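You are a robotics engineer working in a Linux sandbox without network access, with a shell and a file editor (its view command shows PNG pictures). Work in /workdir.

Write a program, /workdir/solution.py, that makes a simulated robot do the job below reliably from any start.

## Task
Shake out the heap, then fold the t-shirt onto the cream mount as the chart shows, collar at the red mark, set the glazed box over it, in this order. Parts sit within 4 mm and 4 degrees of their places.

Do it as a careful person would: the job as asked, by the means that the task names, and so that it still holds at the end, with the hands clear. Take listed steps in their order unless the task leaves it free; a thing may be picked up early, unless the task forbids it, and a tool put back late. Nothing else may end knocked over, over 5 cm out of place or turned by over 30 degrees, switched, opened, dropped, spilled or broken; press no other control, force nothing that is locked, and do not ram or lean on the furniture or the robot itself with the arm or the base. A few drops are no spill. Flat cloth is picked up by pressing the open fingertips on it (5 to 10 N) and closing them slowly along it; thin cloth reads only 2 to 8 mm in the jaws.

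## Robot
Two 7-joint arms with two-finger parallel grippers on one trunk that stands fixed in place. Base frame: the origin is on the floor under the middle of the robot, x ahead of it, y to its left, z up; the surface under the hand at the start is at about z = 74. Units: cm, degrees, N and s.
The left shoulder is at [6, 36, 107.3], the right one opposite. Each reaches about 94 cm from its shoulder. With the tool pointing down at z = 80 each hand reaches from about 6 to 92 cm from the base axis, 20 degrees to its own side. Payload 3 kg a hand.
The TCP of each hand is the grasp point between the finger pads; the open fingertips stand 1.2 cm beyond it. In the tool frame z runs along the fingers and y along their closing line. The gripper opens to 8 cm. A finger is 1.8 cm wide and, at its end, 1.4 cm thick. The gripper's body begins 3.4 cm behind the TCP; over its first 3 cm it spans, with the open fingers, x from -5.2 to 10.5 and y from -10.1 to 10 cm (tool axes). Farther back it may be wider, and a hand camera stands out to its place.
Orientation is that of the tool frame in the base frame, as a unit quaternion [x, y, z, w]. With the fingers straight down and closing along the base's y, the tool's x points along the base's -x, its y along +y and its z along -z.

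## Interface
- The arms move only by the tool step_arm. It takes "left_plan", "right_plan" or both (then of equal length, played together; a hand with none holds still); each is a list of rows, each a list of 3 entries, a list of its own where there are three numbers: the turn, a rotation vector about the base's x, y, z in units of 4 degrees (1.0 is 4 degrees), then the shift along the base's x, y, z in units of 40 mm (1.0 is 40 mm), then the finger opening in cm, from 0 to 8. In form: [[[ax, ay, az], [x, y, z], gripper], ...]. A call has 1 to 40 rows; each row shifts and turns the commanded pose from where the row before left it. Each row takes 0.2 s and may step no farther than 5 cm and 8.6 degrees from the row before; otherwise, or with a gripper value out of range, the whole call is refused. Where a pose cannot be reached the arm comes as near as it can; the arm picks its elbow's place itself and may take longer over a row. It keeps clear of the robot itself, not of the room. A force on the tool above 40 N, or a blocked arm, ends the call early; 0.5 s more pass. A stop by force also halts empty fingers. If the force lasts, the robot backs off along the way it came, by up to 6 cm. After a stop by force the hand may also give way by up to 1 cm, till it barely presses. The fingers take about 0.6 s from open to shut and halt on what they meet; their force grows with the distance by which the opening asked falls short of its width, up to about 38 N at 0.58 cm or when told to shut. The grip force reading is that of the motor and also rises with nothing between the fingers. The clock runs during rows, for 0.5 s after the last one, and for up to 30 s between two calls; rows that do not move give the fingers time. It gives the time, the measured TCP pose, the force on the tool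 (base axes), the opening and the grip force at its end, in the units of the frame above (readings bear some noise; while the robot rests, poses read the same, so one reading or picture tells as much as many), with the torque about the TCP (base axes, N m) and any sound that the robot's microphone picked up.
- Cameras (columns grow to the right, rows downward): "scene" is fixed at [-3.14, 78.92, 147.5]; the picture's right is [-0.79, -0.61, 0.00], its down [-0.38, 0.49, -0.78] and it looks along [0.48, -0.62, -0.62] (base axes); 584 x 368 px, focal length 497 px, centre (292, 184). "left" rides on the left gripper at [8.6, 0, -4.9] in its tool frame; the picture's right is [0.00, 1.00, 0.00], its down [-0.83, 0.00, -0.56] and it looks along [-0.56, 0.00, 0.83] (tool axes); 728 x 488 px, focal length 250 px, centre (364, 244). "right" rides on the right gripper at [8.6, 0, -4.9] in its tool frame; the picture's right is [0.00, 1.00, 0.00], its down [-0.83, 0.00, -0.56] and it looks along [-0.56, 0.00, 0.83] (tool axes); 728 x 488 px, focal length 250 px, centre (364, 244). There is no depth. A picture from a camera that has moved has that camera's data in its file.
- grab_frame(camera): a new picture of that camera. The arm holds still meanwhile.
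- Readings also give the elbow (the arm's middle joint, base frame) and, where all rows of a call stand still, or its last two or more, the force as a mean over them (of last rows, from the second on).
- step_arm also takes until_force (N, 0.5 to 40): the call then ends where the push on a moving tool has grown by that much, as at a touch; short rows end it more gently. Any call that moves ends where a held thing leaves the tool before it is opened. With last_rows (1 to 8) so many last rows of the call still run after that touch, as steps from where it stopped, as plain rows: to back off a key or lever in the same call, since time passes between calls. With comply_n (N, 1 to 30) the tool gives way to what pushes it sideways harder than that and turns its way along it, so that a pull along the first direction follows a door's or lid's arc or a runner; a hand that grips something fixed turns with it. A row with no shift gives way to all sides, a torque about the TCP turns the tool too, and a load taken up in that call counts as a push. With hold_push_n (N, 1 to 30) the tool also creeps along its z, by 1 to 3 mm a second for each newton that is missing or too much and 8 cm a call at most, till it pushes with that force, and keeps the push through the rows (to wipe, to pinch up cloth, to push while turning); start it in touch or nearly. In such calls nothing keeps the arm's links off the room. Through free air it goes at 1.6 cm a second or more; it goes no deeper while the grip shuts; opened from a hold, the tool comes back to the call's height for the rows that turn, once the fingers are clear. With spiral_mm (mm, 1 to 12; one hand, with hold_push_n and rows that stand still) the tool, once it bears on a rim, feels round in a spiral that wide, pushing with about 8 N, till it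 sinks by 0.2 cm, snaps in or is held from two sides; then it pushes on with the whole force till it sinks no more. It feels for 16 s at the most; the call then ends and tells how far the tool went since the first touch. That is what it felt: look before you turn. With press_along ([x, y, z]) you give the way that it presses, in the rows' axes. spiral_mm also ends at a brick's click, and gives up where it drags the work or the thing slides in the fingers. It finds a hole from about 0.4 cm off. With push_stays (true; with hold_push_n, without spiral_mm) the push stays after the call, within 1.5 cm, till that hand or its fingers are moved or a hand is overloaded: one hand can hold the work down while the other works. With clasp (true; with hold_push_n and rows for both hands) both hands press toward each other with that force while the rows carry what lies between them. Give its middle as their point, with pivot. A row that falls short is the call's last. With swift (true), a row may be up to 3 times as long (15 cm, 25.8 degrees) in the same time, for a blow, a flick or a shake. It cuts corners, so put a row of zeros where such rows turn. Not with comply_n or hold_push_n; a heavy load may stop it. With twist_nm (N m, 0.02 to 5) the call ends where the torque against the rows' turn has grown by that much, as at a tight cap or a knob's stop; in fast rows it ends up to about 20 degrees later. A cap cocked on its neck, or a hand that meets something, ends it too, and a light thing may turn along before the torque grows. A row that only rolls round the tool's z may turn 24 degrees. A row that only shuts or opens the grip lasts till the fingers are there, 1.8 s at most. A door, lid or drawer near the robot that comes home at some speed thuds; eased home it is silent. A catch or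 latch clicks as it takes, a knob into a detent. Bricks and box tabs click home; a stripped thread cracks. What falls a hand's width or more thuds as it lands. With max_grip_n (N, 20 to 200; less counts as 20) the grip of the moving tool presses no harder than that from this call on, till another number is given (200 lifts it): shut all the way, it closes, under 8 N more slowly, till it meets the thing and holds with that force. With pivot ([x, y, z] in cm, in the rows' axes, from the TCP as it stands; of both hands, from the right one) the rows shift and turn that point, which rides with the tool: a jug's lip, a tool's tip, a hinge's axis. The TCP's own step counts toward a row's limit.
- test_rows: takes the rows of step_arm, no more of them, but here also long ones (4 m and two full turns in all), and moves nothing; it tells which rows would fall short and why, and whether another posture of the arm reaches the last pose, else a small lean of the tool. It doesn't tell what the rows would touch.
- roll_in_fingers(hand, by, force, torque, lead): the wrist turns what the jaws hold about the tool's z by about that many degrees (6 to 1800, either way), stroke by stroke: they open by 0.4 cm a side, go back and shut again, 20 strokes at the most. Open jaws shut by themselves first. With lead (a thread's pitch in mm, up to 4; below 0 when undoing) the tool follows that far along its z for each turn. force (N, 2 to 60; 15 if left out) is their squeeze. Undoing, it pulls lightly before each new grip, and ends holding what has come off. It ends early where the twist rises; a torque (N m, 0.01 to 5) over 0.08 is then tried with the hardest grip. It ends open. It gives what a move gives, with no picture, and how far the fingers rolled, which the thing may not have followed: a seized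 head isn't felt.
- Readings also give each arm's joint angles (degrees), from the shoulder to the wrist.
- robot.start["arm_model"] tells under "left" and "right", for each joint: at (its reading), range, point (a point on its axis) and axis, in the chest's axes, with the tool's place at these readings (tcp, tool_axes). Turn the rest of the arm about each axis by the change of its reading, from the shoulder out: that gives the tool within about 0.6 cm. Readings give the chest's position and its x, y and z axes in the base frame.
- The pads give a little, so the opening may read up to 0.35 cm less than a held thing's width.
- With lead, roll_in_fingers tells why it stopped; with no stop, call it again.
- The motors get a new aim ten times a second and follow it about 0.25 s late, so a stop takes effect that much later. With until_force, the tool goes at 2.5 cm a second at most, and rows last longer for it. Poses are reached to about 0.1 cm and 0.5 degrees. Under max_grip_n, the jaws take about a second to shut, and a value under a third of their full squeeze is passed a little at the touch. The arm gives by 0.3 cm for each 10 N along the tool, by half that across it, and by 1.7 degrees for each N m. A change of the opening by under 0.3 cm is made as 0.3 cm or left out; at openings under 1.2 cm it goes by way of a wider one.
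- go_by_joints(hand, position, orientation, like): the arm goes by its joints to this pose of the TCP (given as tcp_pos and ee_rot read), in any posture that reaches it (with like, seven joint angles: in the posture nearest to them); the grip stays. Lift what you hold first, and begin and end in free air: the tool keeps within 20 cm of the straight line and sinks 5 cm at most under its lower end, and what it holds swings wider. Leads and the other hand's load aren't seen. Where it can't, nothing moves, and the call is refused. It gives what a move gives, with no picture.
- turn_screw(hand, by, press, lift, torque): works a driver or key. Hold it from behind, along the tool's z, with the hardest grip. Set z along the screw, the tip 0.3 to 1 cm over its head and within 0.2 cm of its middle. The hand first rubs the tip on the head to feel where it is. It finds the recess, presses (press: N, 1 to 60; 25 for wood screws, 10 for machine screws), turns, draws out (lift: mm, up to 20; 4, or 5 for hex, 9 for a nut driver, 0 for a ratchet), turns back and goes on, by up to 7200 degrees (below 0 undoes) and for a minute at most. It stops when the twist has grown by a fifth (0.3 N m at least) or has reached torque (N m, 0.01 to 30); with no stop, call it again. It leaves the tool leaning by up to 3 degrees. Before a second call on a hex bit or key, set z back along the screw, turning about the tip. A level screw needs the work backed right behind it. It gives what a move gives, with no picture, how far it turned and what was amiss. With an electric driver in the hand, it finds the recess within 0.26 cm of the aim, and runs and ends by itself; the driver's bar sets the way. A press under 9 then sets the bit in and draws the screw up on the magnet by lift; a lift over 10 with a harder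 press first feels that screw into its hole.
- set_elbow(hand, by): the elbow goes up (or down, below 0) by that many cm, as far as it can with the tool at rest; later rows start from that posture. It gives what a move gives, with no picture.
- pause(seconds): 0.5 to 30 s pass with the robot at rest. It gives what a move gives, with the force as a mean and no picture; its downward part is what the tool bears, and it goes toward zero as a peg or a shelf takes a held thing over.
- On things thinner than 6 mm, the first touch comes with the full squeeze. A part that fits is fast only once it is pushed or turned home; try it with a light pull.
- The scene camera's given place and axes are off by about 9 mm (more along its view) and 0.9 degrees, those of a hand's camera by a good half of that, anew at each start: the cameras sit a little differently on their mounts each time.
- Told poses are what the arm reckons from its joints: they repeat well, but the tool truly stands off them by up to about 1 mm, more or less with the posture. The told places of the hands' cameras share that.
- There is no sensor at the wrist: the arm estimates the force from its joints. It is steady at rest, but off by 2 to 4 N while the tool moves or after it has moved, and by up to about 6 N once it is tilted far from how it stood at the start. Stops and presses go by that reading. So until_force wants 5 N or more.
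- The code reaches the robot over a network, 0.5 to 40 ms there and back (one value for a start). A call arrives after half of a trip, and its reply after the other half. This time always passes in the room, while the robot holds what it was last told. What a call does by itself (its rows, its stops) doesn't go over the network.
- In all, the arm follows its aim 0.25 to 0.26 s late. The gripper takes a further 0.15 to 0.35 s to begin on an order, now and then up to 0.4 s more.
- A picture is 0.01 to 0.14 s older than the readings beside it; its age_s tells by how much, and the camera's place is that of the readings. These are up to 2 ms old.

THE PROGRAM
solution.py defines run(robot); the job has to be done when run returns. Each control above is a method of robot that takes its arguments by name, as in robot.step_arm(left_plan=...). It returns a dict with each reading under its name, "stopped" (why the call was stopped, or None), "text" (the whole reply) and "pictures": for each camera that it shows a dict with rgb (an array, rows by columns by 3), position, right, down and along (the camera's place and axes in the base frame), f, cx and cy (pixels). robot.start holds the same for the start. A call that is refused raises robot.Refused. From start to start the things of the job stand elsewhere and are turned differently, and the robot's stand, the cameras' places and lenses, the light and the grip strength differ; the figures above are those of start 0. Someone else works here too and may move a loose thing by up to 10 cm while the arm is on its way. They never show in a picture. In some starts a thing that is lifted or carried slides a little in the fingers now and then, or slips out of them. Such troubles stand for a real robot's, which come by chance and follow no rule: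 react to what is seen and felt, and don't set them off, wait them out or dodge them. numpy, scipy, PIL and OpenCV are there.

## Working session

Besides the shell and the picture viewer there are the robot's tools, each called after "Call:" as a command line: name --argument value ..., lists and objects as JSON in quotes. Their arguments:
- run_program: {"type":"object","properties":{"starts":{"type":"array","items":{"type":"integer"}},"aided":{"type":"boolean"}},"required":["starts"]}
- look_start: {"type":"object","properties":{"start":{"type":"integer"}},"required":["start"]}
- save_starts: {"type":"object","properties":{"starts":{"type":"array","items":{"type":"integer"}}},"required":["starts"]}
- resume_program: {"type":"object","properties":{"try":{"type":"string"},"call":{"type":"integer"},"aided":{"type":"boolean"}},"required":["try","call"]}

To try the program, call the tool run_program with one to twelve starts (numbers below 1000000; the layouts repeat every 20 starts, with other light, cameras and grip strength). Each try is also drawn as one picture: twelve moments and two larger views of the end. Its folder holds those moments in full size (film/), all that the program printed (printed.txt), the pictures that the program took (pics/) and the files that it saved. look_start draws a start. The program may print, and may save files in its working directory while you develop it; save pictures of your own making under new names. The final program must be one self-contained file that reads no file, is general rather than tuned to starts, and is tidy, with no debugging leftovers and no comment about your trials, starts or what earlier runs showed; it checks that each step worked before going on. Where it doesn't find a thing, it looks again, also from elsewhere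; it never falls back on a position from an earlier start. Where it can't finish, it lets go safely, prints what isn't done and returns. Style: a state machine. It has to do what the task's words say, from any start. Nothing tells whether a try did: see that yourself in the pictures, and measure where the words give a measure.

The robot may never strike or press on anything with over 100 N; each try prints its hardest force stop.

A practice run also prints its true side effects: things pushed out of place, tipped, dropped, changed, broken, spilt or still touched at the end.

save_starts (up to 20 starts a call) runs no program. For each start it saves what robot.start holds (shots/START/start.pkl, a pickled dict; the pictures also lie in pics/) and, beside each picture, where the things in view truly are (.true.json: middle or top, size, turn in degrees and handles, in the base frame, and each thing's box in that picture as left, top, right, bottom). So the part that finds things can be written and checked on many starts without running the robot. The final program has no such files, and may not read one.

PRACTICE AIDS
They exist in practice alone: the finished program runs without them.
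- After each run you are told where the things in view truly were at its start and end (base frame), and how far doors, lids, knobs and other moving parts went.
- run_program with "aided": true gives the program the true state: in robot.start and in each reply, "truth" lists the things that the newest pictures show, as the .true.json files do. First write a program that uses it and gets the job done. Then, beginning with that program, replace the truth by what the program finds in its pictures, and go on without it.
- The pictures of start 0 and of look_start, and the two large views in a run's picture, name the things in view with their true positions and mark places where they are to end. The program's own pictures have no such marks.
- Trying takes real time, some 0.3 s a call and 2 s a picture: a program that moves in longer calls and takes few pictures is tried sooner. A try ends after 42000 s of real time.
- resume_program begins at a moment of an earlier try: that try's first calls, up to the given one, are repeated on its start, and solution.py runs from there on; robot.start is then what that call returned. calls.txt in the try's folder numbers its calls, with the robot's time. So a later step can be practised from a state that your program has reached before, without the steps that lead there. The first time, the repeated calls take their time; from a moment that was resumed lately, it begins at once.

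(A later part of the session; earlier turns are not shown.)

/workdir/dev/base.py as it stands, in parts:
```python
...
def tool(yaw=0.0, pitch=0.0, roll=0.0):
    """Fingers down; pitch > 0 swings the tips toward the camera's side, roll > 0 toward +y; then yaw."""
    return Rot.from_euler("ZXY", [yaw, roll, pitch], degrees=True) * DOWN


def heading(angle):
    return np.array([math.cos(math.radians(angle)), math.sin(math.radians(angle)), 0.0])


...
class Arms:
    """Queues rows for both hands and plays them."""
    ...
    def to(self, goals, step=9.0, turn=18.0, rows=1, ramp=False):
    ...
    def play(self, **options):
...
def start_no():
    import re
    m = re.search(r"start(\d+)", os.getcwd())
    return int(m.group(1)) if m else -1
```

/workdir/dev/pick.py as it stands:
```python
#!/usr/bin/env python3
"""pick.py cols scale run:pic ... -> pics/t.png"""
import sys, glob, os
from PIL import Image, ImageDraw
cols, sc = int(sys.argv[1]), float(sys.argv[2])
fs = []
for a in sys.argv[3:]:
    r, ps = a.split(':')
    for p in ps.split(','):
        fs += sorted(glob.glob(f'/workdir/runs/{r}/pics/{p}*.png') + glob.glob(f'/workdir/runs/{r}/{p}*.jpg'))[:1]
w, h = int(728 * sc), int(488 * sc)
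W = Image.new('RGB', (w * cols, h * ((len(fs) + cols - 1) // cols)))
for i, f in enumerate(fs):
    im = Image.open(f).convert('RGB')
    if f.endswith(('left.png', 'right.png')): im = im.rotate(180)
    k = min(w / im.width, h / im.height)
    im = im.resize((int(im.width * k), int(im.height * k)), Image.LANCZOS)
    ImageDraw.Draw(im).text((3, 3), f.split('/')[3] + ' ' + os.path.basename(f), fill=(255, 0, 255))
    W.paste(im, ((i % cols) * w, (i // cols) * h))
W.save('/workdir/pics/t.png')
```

View /workdir/pics/t.png

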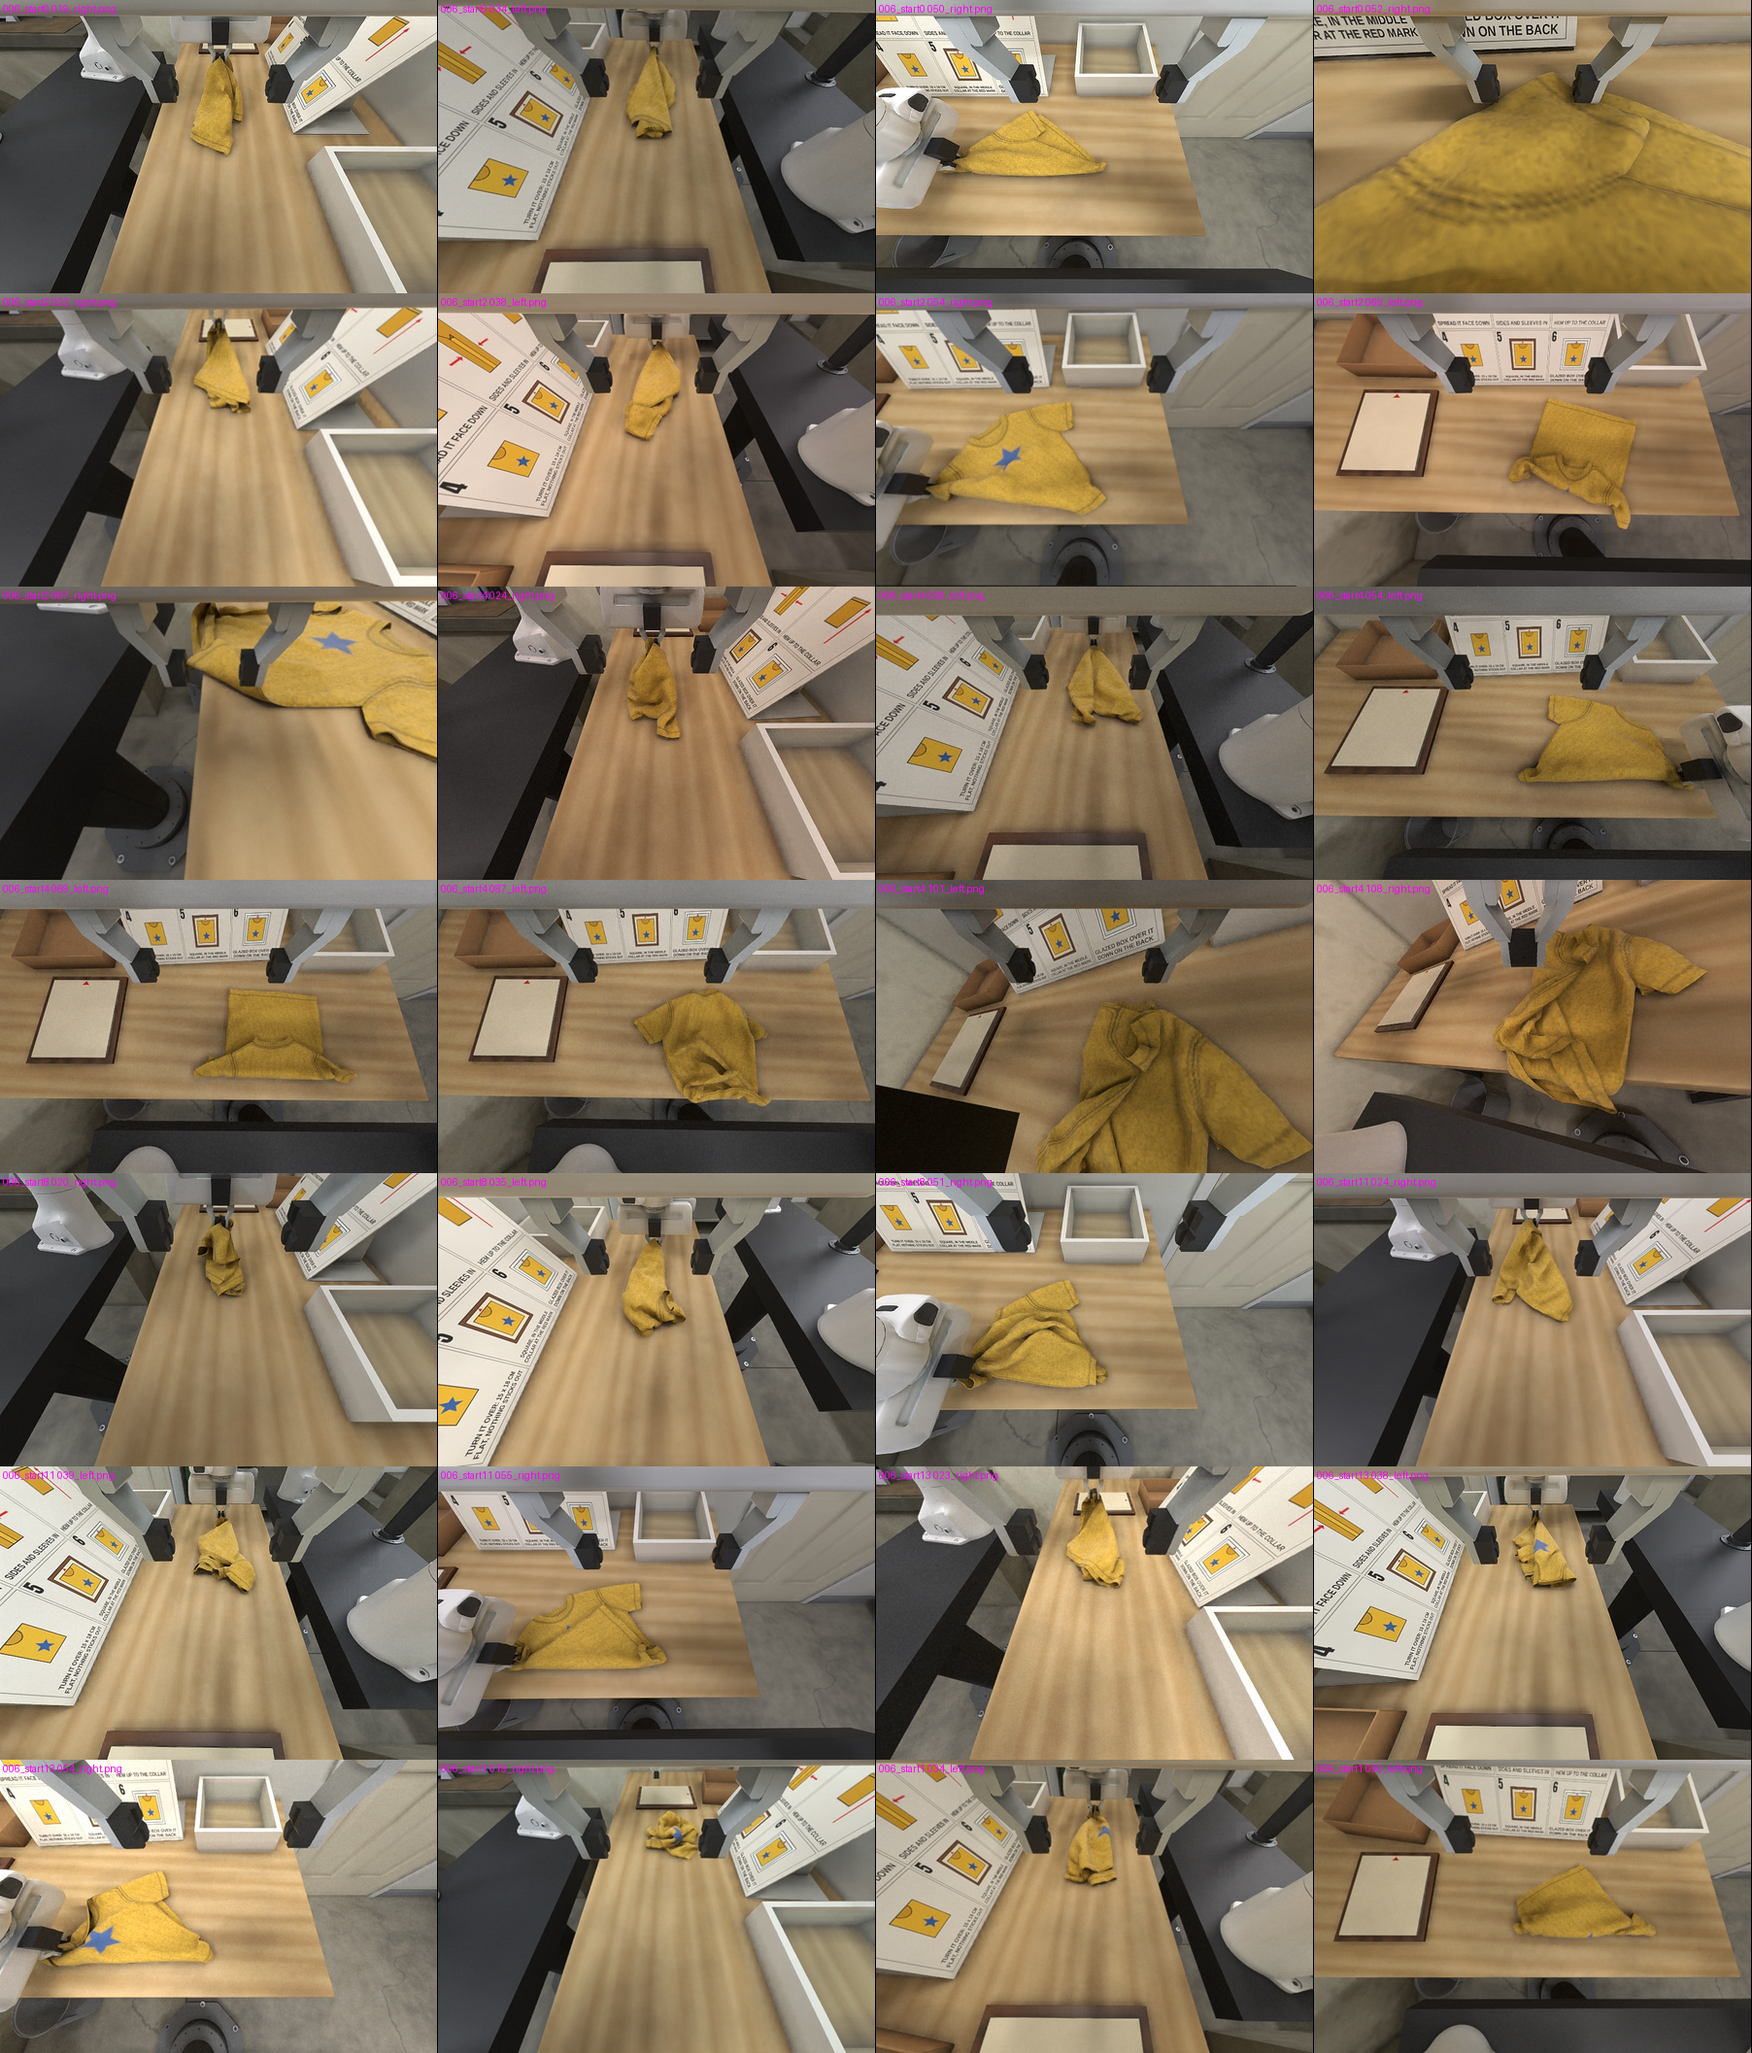

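```bash
cd /workdir; python3 - <<'EOF'
import json,glob
for s in range(20):
    T={}
    for f in glob.glob(f'shots/{s}/pics/*.true.json'):
        d=json.load(open(f))
        for t in (d if isinstance(d,list) else d.get('things',[])):
            T[t['name']]=t
    if s==0: 
        for k,v in T.items(): print(k,{a:b for a,b in v.items() if a not in('box','name')})
    g=lambda n:[v for k,v in T.items() if n in k]
    print(s,[(n,[round(x,1) for x in g(n)[0]['centre'][:2]]) for n in('cream','chart','tray','glazed') if g(n)])
EOF
cat > dev/exp_k.py <<'EOF'
def seq(robot, name, wps, step=4.5):
    A = Arms(robot)
    marks = []
    for l, r in wps:
        A.to({"left": (l[0], l[1], 2), "right": (r[0], r[1], 2)}, step=14 if not marks else 9, turn=30 if not marks else 22)
        marks.append(len(A.rows["left"]))
    try:
        r = robot.test_rows(left_plan=A.rows["left"][:40], right_plan=A.rows["right"][:40])
        print(name, marks, "::", r["text"][:420].replace("\n", " "))
    except robot.Refused as e:
        print(name, "refused", e)


def run(robot):
    print("wall", time.time() % 10000, os.getcwd())
    A = Arms(robot)
    A.to({"left": ((45, 20, 108), tool(-90), 4), "right": ((45, -12, 108), tool(90), 4)}).play()
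    robot.start = A.state
    P = lambda x, y, z, *t: ((x, y, z), tool(*t))
    if start_no() == 0:
        for sep in (20, 16, 13, 11):
            for ph in (0, 10, 20):
                seq(robot, f"pair sep{sep} pitch{ph}", [(P(42, 15, 76, -90, -ph), P(42, -15, 76, 90, -ph)), (P(42, sep / 2, 76, -90, -ph), P(42, -sep / 2, 76, 90, -ph))])
        for sep in (30, 27, 24, 22):
            seq(robot, f"B pair sep{sep}", [(P(50, 18, 76, 0), P(50, -18, 76, 0)), (P(50, sep / 2, 76, 0), P(50, -sep / 2, 76, 0))])
        for x in (28, 24, 20, 16):
            for y in (8, 13, 18):
                seq(robot, f"near x{x} y{y}", [(P(42, y + 2, 76, -90), P(42, -y - 2, 76, 90)), (P(x, y + 2, 76, -90), P(x, -y - 2, 76, 90))])
    else:
        for mx in (44, 54):
            for y0, y1 in ((-19, 15), (-9, 25)):
                for sense in (-1, 1):
                    for inward in (0, 1):
                        def pair(c, a):
                            d = 11.5 * heading(90 + a)
                            ly, ry = -90 + a, 90 + a
                            if inward and sense < 0: ly += 180
                            if inward and sense > 0: ry -= 180
                            return ((np.array(c) + d, tool(ly)), (np.array(c) - d, tool(ry)))
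                        xc = mx - 4
                        seq(robot, f"lay mx{mx} y{y0} sense{sense} inward{inward}", [pair((xc, 3, 108), 0), pair((xc, 0, 108), 45 * sense), pair((xc, y0, 108), 90 * sense), pair((xc, y1, 77), 90 * sense), pair((xc, y1, 108), 90 * sense), pair((xc, y0, 77), 90 * sense)])
    time.sleep(20)
    print("wall", time.time() % 10000)
EOF
cat dev/base.py dev/exp_k.py > solution.py
```

```text
baby t-shirt {'centre': [45.0, 25.0, 77.1], 'corners': [[36.4, 29.4, 74.7], [37.3, 19.7, 74.2], [50.8, 18.9, 74.7], [54.3, 25.4, 76.2]], 'top_z': 83.1, 'own_corners': [[41.8, 22.7, 74.1], [40.0, 29.7, 74.1], [41.1, 31.1, 74.1], [51.4, 20.1, 74.1]], 'lies_open': 0.21, 'neck': [45.3, 29.2, 77.8]}
glazed box {'centre': [49.3, -11.6, 77.5], 'size': [21.8, 24.8, 7.0], 'yaw': -11.0, 'tilt': 0, 'foot_top_z': [74.0, 81.0]}
cream mount {'centre': [44.0, 58.5, 75.0], 'size': [19.0, 22.0, 0.9], 'yaw': -90.0, 'tilt': 0, 'foot_top_z': [74.6, 75.5]}
folding chart {'centre': [68.3, 25.2, 87.3], 'size': [42.0, 19.3, 26.5], 'yaw': -90.0, 'tilt': 0, 'foot_top_z': [74.0, 100.5]}
box frame back {'centre': [44.0, 58.5, 74.4], 'size': [22.2, 25.2, 0.9], 'yaw': -90.0, 'tilt': 0, 'foot_top_z': [74.0, 74.9]}
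0 [('cream', [44.0, 58.5]), ('chart', [68.3, 25.2]), ('glazed', [49.3, -11.6])]
1 [('cream', [44.0, 58.5]), ('chart', [72.2, 22.3]), ('glazed', [43.1, -3.3])]
2 [('cream', [49.0, 63.5]), ('chart', [73.3, 26.8]), ('glazed', [42.8, -3.1])]
3 [('cream', [44.0, 58.5]), ('chart', [71.1, 21.0]), ('tray', [70.3, 62.4]), ('glazed', [43.7, 0.5])]
4 [('cream', [44.0, 58.5]), ('chart', [71.5, 23.9]), ('glazed', [43.8, -4.2])]
5 [('cream', [44.0, 58.5]), ('chart', [71.6, 24.3]), ('glazed', [43.0, -12.3])]
6 [('cream', [44.0, 58.5]), ('glazed', [42.6, -6.3])]
7 [('cream', [44.0, 58.5]), ('chart', [66.0, 23.2]), ('tray', [73.1, 64.6]), ('glazed', [42.6, -12.0])]
8 [('cream', [54.0, 68.5]), ('chart', [82.7, 35.8]), ('glazed', [52.3, 9.5])]
9 [('cream', [49.0, 63.5]), ('chart', [74.9, 23.9]), ('glazed', [48.0, -4.5])]
10 [('cream', [44.0, 58.5]), ('chart', [71.5, 23.4]), ('glazed', [43.5, 1.8])]
11 [('cream', [44.0, 63.5]), ('chart', [73.1, 28.3]), ('glazed', [47.6, -3.9])]
12 [('cream', [49.0, 58.5]), ('chart', [76.2, 19.3]), ('glazed', [48.2, -10.9])]
13 [('cream', [54.0, 58.5]), ('chart', [81.9, 22.3]), ('glazed', [53.2, -1.1])]
14 [('cream', [49.0, 63.5]), ('chart', [75.3, 31.3]), ('glazed', [50.3, 1.8])]
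15 [('cream', [44.0, 58.5]), ('chart', [73.5, 25.0]), ('glazed', [46.9, -6.5])]
16 [('chart', [73.1, 35.3]), ('glazed', [47.3, 9.8])]
17 [('cream', [44.0, 58.5]), ('chart', [69.1, 21.1]), ('glazed', [40.1, 1.5])]
18 [('chart', [76.6, 31.1]), ('glazed', [49.0, -3.8])]
19 [('cream', [49.0, 58.5]), ('chart', [77.4, 26.0]), ('glazed', [48.9, -5.0])]
```

Call:
run_program --starts '[0]' --aided true

```text
start 0: the program ran to its end; ended at 3 s after 29 calls; force stops 0; side effects: none; picture: runs/007_start0/film.png
truly, at the start (base frame, cm): baby t-shirt middle [45.0, 25.0, 77.1], its own corners (two of the hem, then the upper outer ends) [[41.8, 22.7, 74.1], [40.0, 29.7, 74.1], [41.1, 31.1, 74.1], [51.4, 20.1, 74.1]], the middle of its top edge [45.3, 29.2, 77.8], 21% lying open; glazed box middle [49.3, -11.6, 77.5], turned -11.0 degrees; cream mount middle [44.0, 58.5, 75.0], turned -90.0 degrees; folding chart middle [68.3, 25.2, 87.3], turned -90.0 degrees; box frame back middle [44.0, 58.5, 74.4], turned -90.0 degrees
truly, at the end (base frame, cm): baby t-shirt middle [45.0, 25.0, 77.1], its own corners (two of the hem, then the upper outer ends) [[41.8, 22.7, 74.1], [40.0, 29.7, 74.1], [41.1, 31.1, 74.1], [51.4, 20.1, 74.1]], the middle of its top edge [45.3, 29.2, 77.8], 21% lying open; glazed box middle [49.3, -11.6, 77.5], turned -11.0 degrees; folding chart middle [68.3, 25.2, 87.3], turned -90.0 degrees
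wall 1945.0513408184052 /workdir/runs/007_start0
pair sep20 pitch0 [3, 4] :: every row is in reach
pair sep20 pitch10 [3, 4] :: every row is in reach
pair sep20 pitch20 [3, 4] :: every row is in reach
pair sep16 pitch0 [3, 4] :: every row is in reach
pair sep16 pitch10 [3, 4] :: every row is in reach
pair sep16 pitch20 [3, 4] :: every row is in reach
pair sep13 pitch0 [3, 4] :: every row is in reach
pair sep13 pitch10 [3, 4] :: every row is in reach
pair sep13 pitch20 [3, 4] :: every row is in reach
pair sep11 pitch0 [3, 5] :: every row is in reach
pair sep11 pitch10 [3, 5] :: every row is in reach
pair sep11 pitch20 [3, 5] :: every row is in reach
B pair sep30 [4, 5] :: every row is in reach
B pair sep27 [4, 5] :: every row is in reach
B pair sep24 [4, 5] :: every row is in reach
B pair sep22 [4, 5] :: every row is in reach
near x28 y8 [3, 5] :: every row is in reach
near x28 y13 [3, 5] :: every row is in reach
near x28 y18 [3, 5] :: every row is in reach
near x24 y8 [3, 5] :: every row is in reach
near x24 y13 [3, 5] :: every row is in reach
near x24 y18 [3, 5] :: every row is in reach
near x20 y8 [3, 6] :: every row is in reach
near x20 y13 [3, 6] :: every row is in reach
near x20 y18 [3, 6] :: every row is in reach
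near x16 y8 [3, 6] :: every row is in reach
near x16 y13 [3, 6] :: every row is in reach
near x16 y18 [3, 6] :: every row is in reach
wall 1983.3846662044525
```

Call:
run_program --starts '[1]' --aided true

```text
start 1: the program ran to its end; ended at 3 s after 17 calls; force stops 0; side effects: none; picture: runs/008_start1/film.png
truly, at the start (base frame, cm): baby t-shirt middle [44.9, 26.0, 77.2], its own corners (two of the hem, then the upper outer ends) [[49.8, 29.3, 74.2], [45.7, 28.4, 74.2], [36.9, 31.5, 74.5], [48.1, 17.3, 74.1]], the middle of its top edge [36.6, 21.5, 75.0], 24% lying open; glazed box middle [43.1, -3.3, 77.5], turned -22.0 degrees; cream mount middle [44.0, 58.5, 75.0], turned -90.0 degrees; box frame back middle [44.0, 58.5, 74.4], turned -90.0 degrees; folding chart middle [72.2, 22.3, 87.3], turned -93.0 degrees
truly, at the end (base frame, cm): baby t-shirt middle [44.9, 26.0, 77.2], its own corners (two of the hem, then the upper outer ends) [[49.8, 29.3, 74.2], [45.7, 28.4, 74.2], [36.9, 31.5, 74.5], [48.1, 17.3, 74.1]], the middle of its top edge [36.6, 21.5, 75.0], 24% lying open; glazed box middle [43.1, -3.3, 77.5], turned -22.0 degrees; folding chart middle [72.2, 22.3, 87.3], turned -93.0 degrees
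-9 sense1 inward1 [6, 9, 12, 18, 22, 28] :: left hand would fall short: row 11, 12, 13, 19, 20, 21 (row 11: the arm would meet the other arm; short by 2.5 cm and 7.0 degrees; another posture of the arm reaches the last pose) right hand would fall short: row 13, 16, 17, 18, 19, 20, 21, 22, 23, 24, 25 (row 13: the arm would meet the other arm; short by 6.6 cm and 0.0 degrees; another posture of the arm reaches the last pose)
lay mx54 y-19 sense-1 inward0 [1, 4, 8, 14, 18, 24] :: left hand would fall short: row 8 (row 8: the arm is stretched; short by 0.6 cm and 1.0 degrees; another posture of the arm reaches the last pose)
lay mx54 y-19 sense-1 inward1 [6, 9, 13, 19, 23, 29] :: left hand would fall short: row 13, 24 (row 13: the arm is stretched; short by 0.9 cm and 1.0 degrees; another posture of the arm reaches the last pose) right hand would fall short: row 20, 21, 22, 23, 24 (row 20: the arm would meet the other arm; short by 3.5 cm and 0.0 degrees; another posture of the arm reaches the last pose)
lay mx54 y-19 sense1 inward0 [1, 4, 8, 14, 18, 24] :: left hand would fall short: row 6, 7, 8, 9 (row 6: the arm would meet the other arm; short by 2.7 cm and 4.0 degrees; another posture of the arm reaches the last pose)
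lay mx54 y-19 sense1 inward1 [6, 9, 13, 19, 23, 29] :: left hand would fall short: row 11, 12, 13, 14, 27, 28, 29 (row 11: the arm would meet the other arm; short by 2.0 cm and 3.0 degrees; another posture of the arm reaches the last pose)
lay mx54 y-9 sense-1 inward0 [1, 4, 7, 13, 17, 23] :: every row is in reach
lay mx54 y-9 sense-1 inward1 [6, 9, 12, 18, 22, 28] :: every row is in reach
lay mx54 y-9 sense1 inward0 [1, 4, 7, 13, 17, 23] :: left hand would fall short: row 6, 7, 8, 16, 17, 18, 19, 20, 21, 22, 23 (row 6: the arm would meet the other arm; short by 1.8 cm and 5.0 degrees; another posture of the arm reaches the last pose) right hand would fall short: row 13, 14, 15, 16, 17, 18 (row 13: the arm is stretched; short by 3.7 cm and 0.0 degrees; another posture of the arm reaches the last pose)
lay mx54 y-9 sense1 inward1 [6, 9, 12, 18, 22, 28] :: left hand would fall short: row 11, 12, 13, 21, 22, 23, 24, 25, 26, 27, 28 (row 11: the arm would meet the other arm; short by 1.6 cm and 4.0 degrees; another posture of the arm reaches the last pose) right hand would fall short: row 18, 19, 20, 21, 22, 23 (row 18: the arm is stretched; short by 3.8 cm and 0.0 degrees; another posture of the arm reaches the last pose)
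wall 2104.5170040130615
```

```bash
cd /workdir; head -10 runs/008_start1/printed.txt | sed 's/another posture of the arm reaches the last pose/AP/g; s/would fall short/FS/g; s/the arm would meet the other arm/MEET/g' | cut -c1-330; python3 dev/pick.py 2 1.2 006_start9:066,033; python3 - <<'EOF'
import pickle
s=pickle.load(open('/workdir/shots/0/start.pkl','rb'))
print(s['arm_model']['left'])
EOF
```

```text
wall 2017.8243498802185 /workdir/runs/008_start1
lay mx44 y-19 sense-1 inward0 [1, 4, 8, 14, 18, 24] :: every row is in reach
lay mx44 y-19 sense-1 inward1 [6, 9, 13, 19, 23, 29] :: every row is in reach
lay mx44 y-19 sense1 inward0 [1, 4, 8, 14, 18, 24] :: right hand FS: row 14, 15, 16, 17, 18, 19 (row 14: joint 1, 2 at its end (1 is at the shoulder); short by 7.7 cm and 0.0 degrees; AP)
lay mx44 y-19 sense1 inward1 [6, 9, 13, 19, 23, 29] :: left hand FS: row 11, 12, 13, 14 (row 11: MEET; short by 2.3 cm and 4.0 degrees; AP) right hand FS: row 14, 19, 20, 21, 22, 23, 24 (row 14: MEET; short by 6.6 cm and 0.0 degrees; AP)
lay mx44 y-9 sense-1 inward0 [1, 4, 7, 13, 17, 23] :: left hand FS: row 18 (row 18: MEET; short by 5.6 cm and 0.0 degrees; AP) right hand FS: row 16, 17, 18 (row 16: MEET; short by 7.1 cm and 0.0 degrees; AP)
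lay mx44 y-9 sense-1 inward1 [6, 9, 12, 18, 22, 28] :: left hand FS: row 23 (row 23: MEET; short by 5.9 cm and 0.0 degrees; AP) right hand FS: row 21, 22, 23 (row 21: MEET; short by 2.2 cm and 0.0 degrees; AP)
lay mx44 y-9 sense1 inward0 [1, 4, 7, 13, 17, 23] :: left hand FS: row 14, 15, 16 (row 14: joint 4 at its end (1 is at the shoulder); short by 2.6 cm and 0.0 degrees; AP) right hand FS: row 11, 12, 13, 14, 15, 16, 17, 18, 19, 20 (row 11: joint 1 at its end (1 is at the shoulder); short by 5.9 cm and 0.0 degrees; AP)
lay mx44 y-9 sense1 inward1 [6, 9, 12, 18, 22, 28] :: left hand FS: row 11, 12, 13, 19, 20, 21 (row 11: MEET; short by 2.5 cm and 7.0 degrees; AP) right hand FS: row 13, 16, 17, 18, 19, 20, 21, 22, 23, 24, 25 (row 13: MEET; short by 6.6 cm and 0.0 degrees; AP)
lay mx54 y-19 sense-1 inward0 [1, 4, 8, 14, 18, 24] :: left hand FS: row 8 (row 8: the arm is stretched; short by 0.6 cm and 1.0 degrees; AP)
{'at': [-25.72, -30.16, -0.41, 147.96, -0.31, 62.28, -25.99], 'range': [[-164.0, 164.0], [-99.0, 99.0], [-164.0, 164.0], [6.0, 174.0], [-164.0, 164.0], [-33.0, 179.0], [-209.0, 119.0]], 'point': [[6.0, 36.0, 0.0], [6.0, 36.0, 0.0], [-8.3, 29.11, 27.32], [-1.9, 32.26, 31.47], [32.08, 48.85, 20.85], [32.08, 48.85, 20.85], [39.97, 52.7, 10.14]], 'axis': [[0.0, 0.0, -1.0], [-0.434, 0.9009, 0.0], [0.4526, 0.218, -0.8647], [-0.4397, 0.8982, -0.0036], [-0.7952, -0.3874, 0.4665], [-0.4374, 0.8993, 0.0011], [0.0019, -0.0003, 1.0]], 'slides': [False, False, False, False, False, False, False], 'tcp': [39.95, 52.71, 0.14], 'tool_axes': [[-1.0, 0.0009, 0.0019], [0.0009, 1.0, 0.0003], [-0.0019, 0.0003, -1.0]]}
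```

View /workdir/pics/t.png

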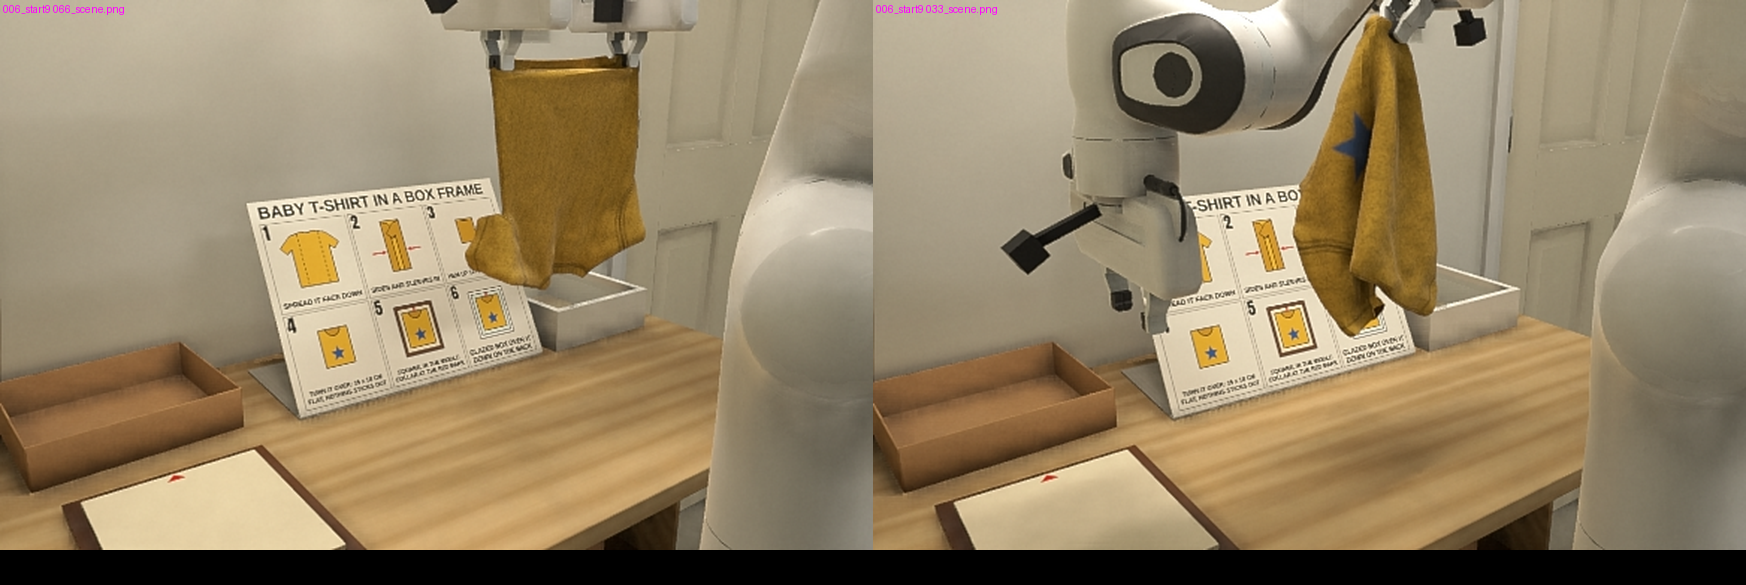

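```bash
cd /workdir
cat runs/006_start9/pics/054_left.json; echo; ls runs/006_start9/pics | grep -c true; python3 - <<'EOF'
import pickle,json
s=pickle.load(open('/workdir/shots/0/start.pkl','rb'))
print(s.keys()); print({k:(type(v),v if k!='rgb' else v.shape) for k,v in s['pictures']['left'].items()})
EOF
cat dev/kin.py
```

```text
{"position": [36.39, 23.95, 113.2], "right": [-0.0016, 1.0, 0.0007], "down": [0.9679, 0.0014, 0.2512], "along": [0.2512, 0.0011, -0.9679], "f": 250.2, "cx": 364.0, "cy": 244.0, "age_s": 0.05}
0
dict_keys(['stopped', 'text', 'time', 'left_tcp_pos', 'left_ee_rot', 'left_contact_force', 'left_moment', 'left_finger_gap', 'left_finger_force', 'left_joint angles', 'left_elbow', 'right_tcp_pos', 'right_ee_rot', 'right_contact_force', 'right_moment', 'right_finger_gap', 'right_finger_force', 'right_joint angles', 'right_elbow', 'chest position', 'chest axes', 'pictures', 'arm_model'])
{'position': (<class 'numpy.ndarray'>, array([ 31.4 ,  52.71, 112.42])), 'right': (<class 'numpy.ndarray'>, array([0.0024, 1.    , 0.0011])), 'down': (<class 'numpy.ndarray'>, array([ 0.8285, -0.0026,  0.5601])), 'along': (<class 'numpy.ndarray'>, array([ 5.601e-01, -3.000e-04, -8.285e-01])), 'f': (<class 'float'>, 250.2), 'cx': (<class 'float'>, 364.0), 'cy': (<class 'float'>, 244.0), 'age_s': (<class 'float'>, 0.085), 'rgb': (<class 'numpy.ndarray'>, (488, 728, 3))}
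"""Offline arm model and a mock robot for dry runs."""
import pickle, numpy as np
from scipy.spatial.transform import Rotation as Rot
S = pickle.load(open('/workdir/shots/0/start.pkl', 'rb'))
M = S['arm_model']; CH = np.array([0, 0, 107.3])

def fk(h, q):
    m = M[h]; R = np.eye(3); t = np.zeros(3); pts = []; axs = []
    for a, p, q0, qi in zip(m['axis'], m['point'], m['at'], q):
        a = np.array(a); p = np.array(p)
        pts.append(R @ p + t + CH); axs.append(R @ a)
        Ri = Rot.from_rotvec(a / np.linalg.norm(a) * np.radians(qi - q0)).as_matrix()
        t = R @ (p - Ri @ p) + t; R = R @ Ri
    return R @ np.array(m['tcp']) + t + CH, R @ np.array(m['tool_axes']).T, np.array(pts), np.array(axs)

def ik(h, p, R, q, iters=30):
    q = np.array(q, float); rng = np.array(M[h]['range'])
    for _ in range(iters):
        x, Rx, pts, axs = fk(h, q)
        e = np.r_[p - x, 20 * Rot.from_matrix(R @ Rx.T).as_rotvec()]
        if np.linalg.norm(e) < 0.02: break
        J = np.vstack([np.cross(axs, x - pts).T, 20 * axs.T])
        mid = rng.mean(1); half = (rng[:, 1] - rng[:, 0]) / 2
        w = 1 - 0.97 * np.abs((q - mid) / half) ** 6
        Jw = J * w
        Jp = Jw.T @ np.linalg.inv(Jw @ Jw.T + 4 * np.eye(6))
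        dq = w * (Jp @ e)
        g = -((q - mid) / half) ** 5 * 0.03; g[2] += -0.002 * np.radians(q[2])
        dq += g - w * (Jp @ (J @ g))
        q = np.clip(q + np.degrees(np.clip(dq, -0.2, 0.2)), rng[:, 0], rng[:, 1])
    x, Rx, pts, axs = fk(h, q)
    return q, np.linalg.norm(p - x), np.degrees(Rot.from_matrix(R @ Rx.T).magnitude()), pts


class Mock:
    """Kinematic stand-in: follows rows, reports IK misses; truth comes from a callback."""
    class Refused(Exception): pass
    def __init__(self, s, truth=None, picture=None, verbose=True):
        import json, copy
        self.start = pickle.load(open(f'/workdir/shots/{s % 20}/start.pkl', 'rb'))
        T = {}
        for c in ('scene', 'left', 'right'):
            for t in json.load(open(f'/workdir/shots/{s % 20}/pics/000_{c}.true.json'))['things']: T[t['name']] = t
        self.T = T; self.truth = truth; self.picture = picture; self.t = 0.0
        self.p = {h: np.array(self.start[h + '_tcp_pos']) for h in ('left', 'right')}
        self.r = {h: Rot.from_quat(self.start[h + '_ee_rot']) for h in self.p}
        self.q = {h: np.array(self.start[h + '_joint angles']) for h in self.p}
        self.g = {h: 8.0 for h in self.p}; self.calls = 0
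    def state(self):
        d = {'stopped': None, 'text': '', 'time': self.t, 'pictures': {}}
        for h in self.p:
            d.update({h + '_tcp_pos': self.p[h].round(2).tolist(), h + '_ee_rot': self.r[h].as_quat().tolist(), h + '_contact_force': [0, 0, 0], h + '_moment': [0, 0, 0],
                      h + '_finger_gap': max(self.g[h], 0.4), h + '_finger_force': 0, h + '_joint angles': self.q[h].round().tolist()})
        return d
    def step_arm(self, left_plan=None, right_plan=None, swift=False, **kw):
        plans = {h: p for h, p in (('left', left_plan), ('right', right_plan)) if p}
        assert plans and len({len(p) for p in plans.values()}) == 1
        assert not (swift and 'hold_push_n' in kw)
        n = len(next(iter(plans.values()))); assert 1 <= n <= 40; self.calls += 1
        for i in range(n):
            for h, p in plans.items():
                a, s, g = p[i]; k = 3 if swift else 1
                assert np.linalg.norm(a) * 4 <= 8.6 * k and np.linalg.norm(s) * 4 <= 5 * k and 0 <= g <= 8, (h, p[i])
                self.p[h] = self.p[h] + 4 * np.array(s); self.r[h] = Rot.from_rotvec(4 * np.array(a), degrees=True) * self.r[h]; self.g[h] = g
                self.q[h], e, an, pts = ik(h, self.p[h], self.r[h].as_matrix(), self.q[h], 12)
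                if e > 0.5 or an > 2: print('      IK miss', h, self.p[h].round(1), round(e, 1), round(an), self.q[h].round())
            self.t += 0.2
        self.t += 0.5
        return self.state()
    def pause(self, seconds):
        self.t += seconds; return self.state()
    def grab_frame(self, camera):
        return {'stopped': None, 'truth': self.truth(self) if self.truth else list(self.T.values()), 'pictures': {camera: self.picture(self, camera)} if self.picture else {}}
```

```bash
cd /workdir; python3 dev/pick.py 4 0.62 006_start0:002,003 006_start1:002,003 006_start2:002,003 006_start4:002,003 006_start6:002,003 006_start8:002,003 006_start11:002,003 006_start12:002,003 006_start13:002,003 006_start16:002,003
```

```text
(no output)
```

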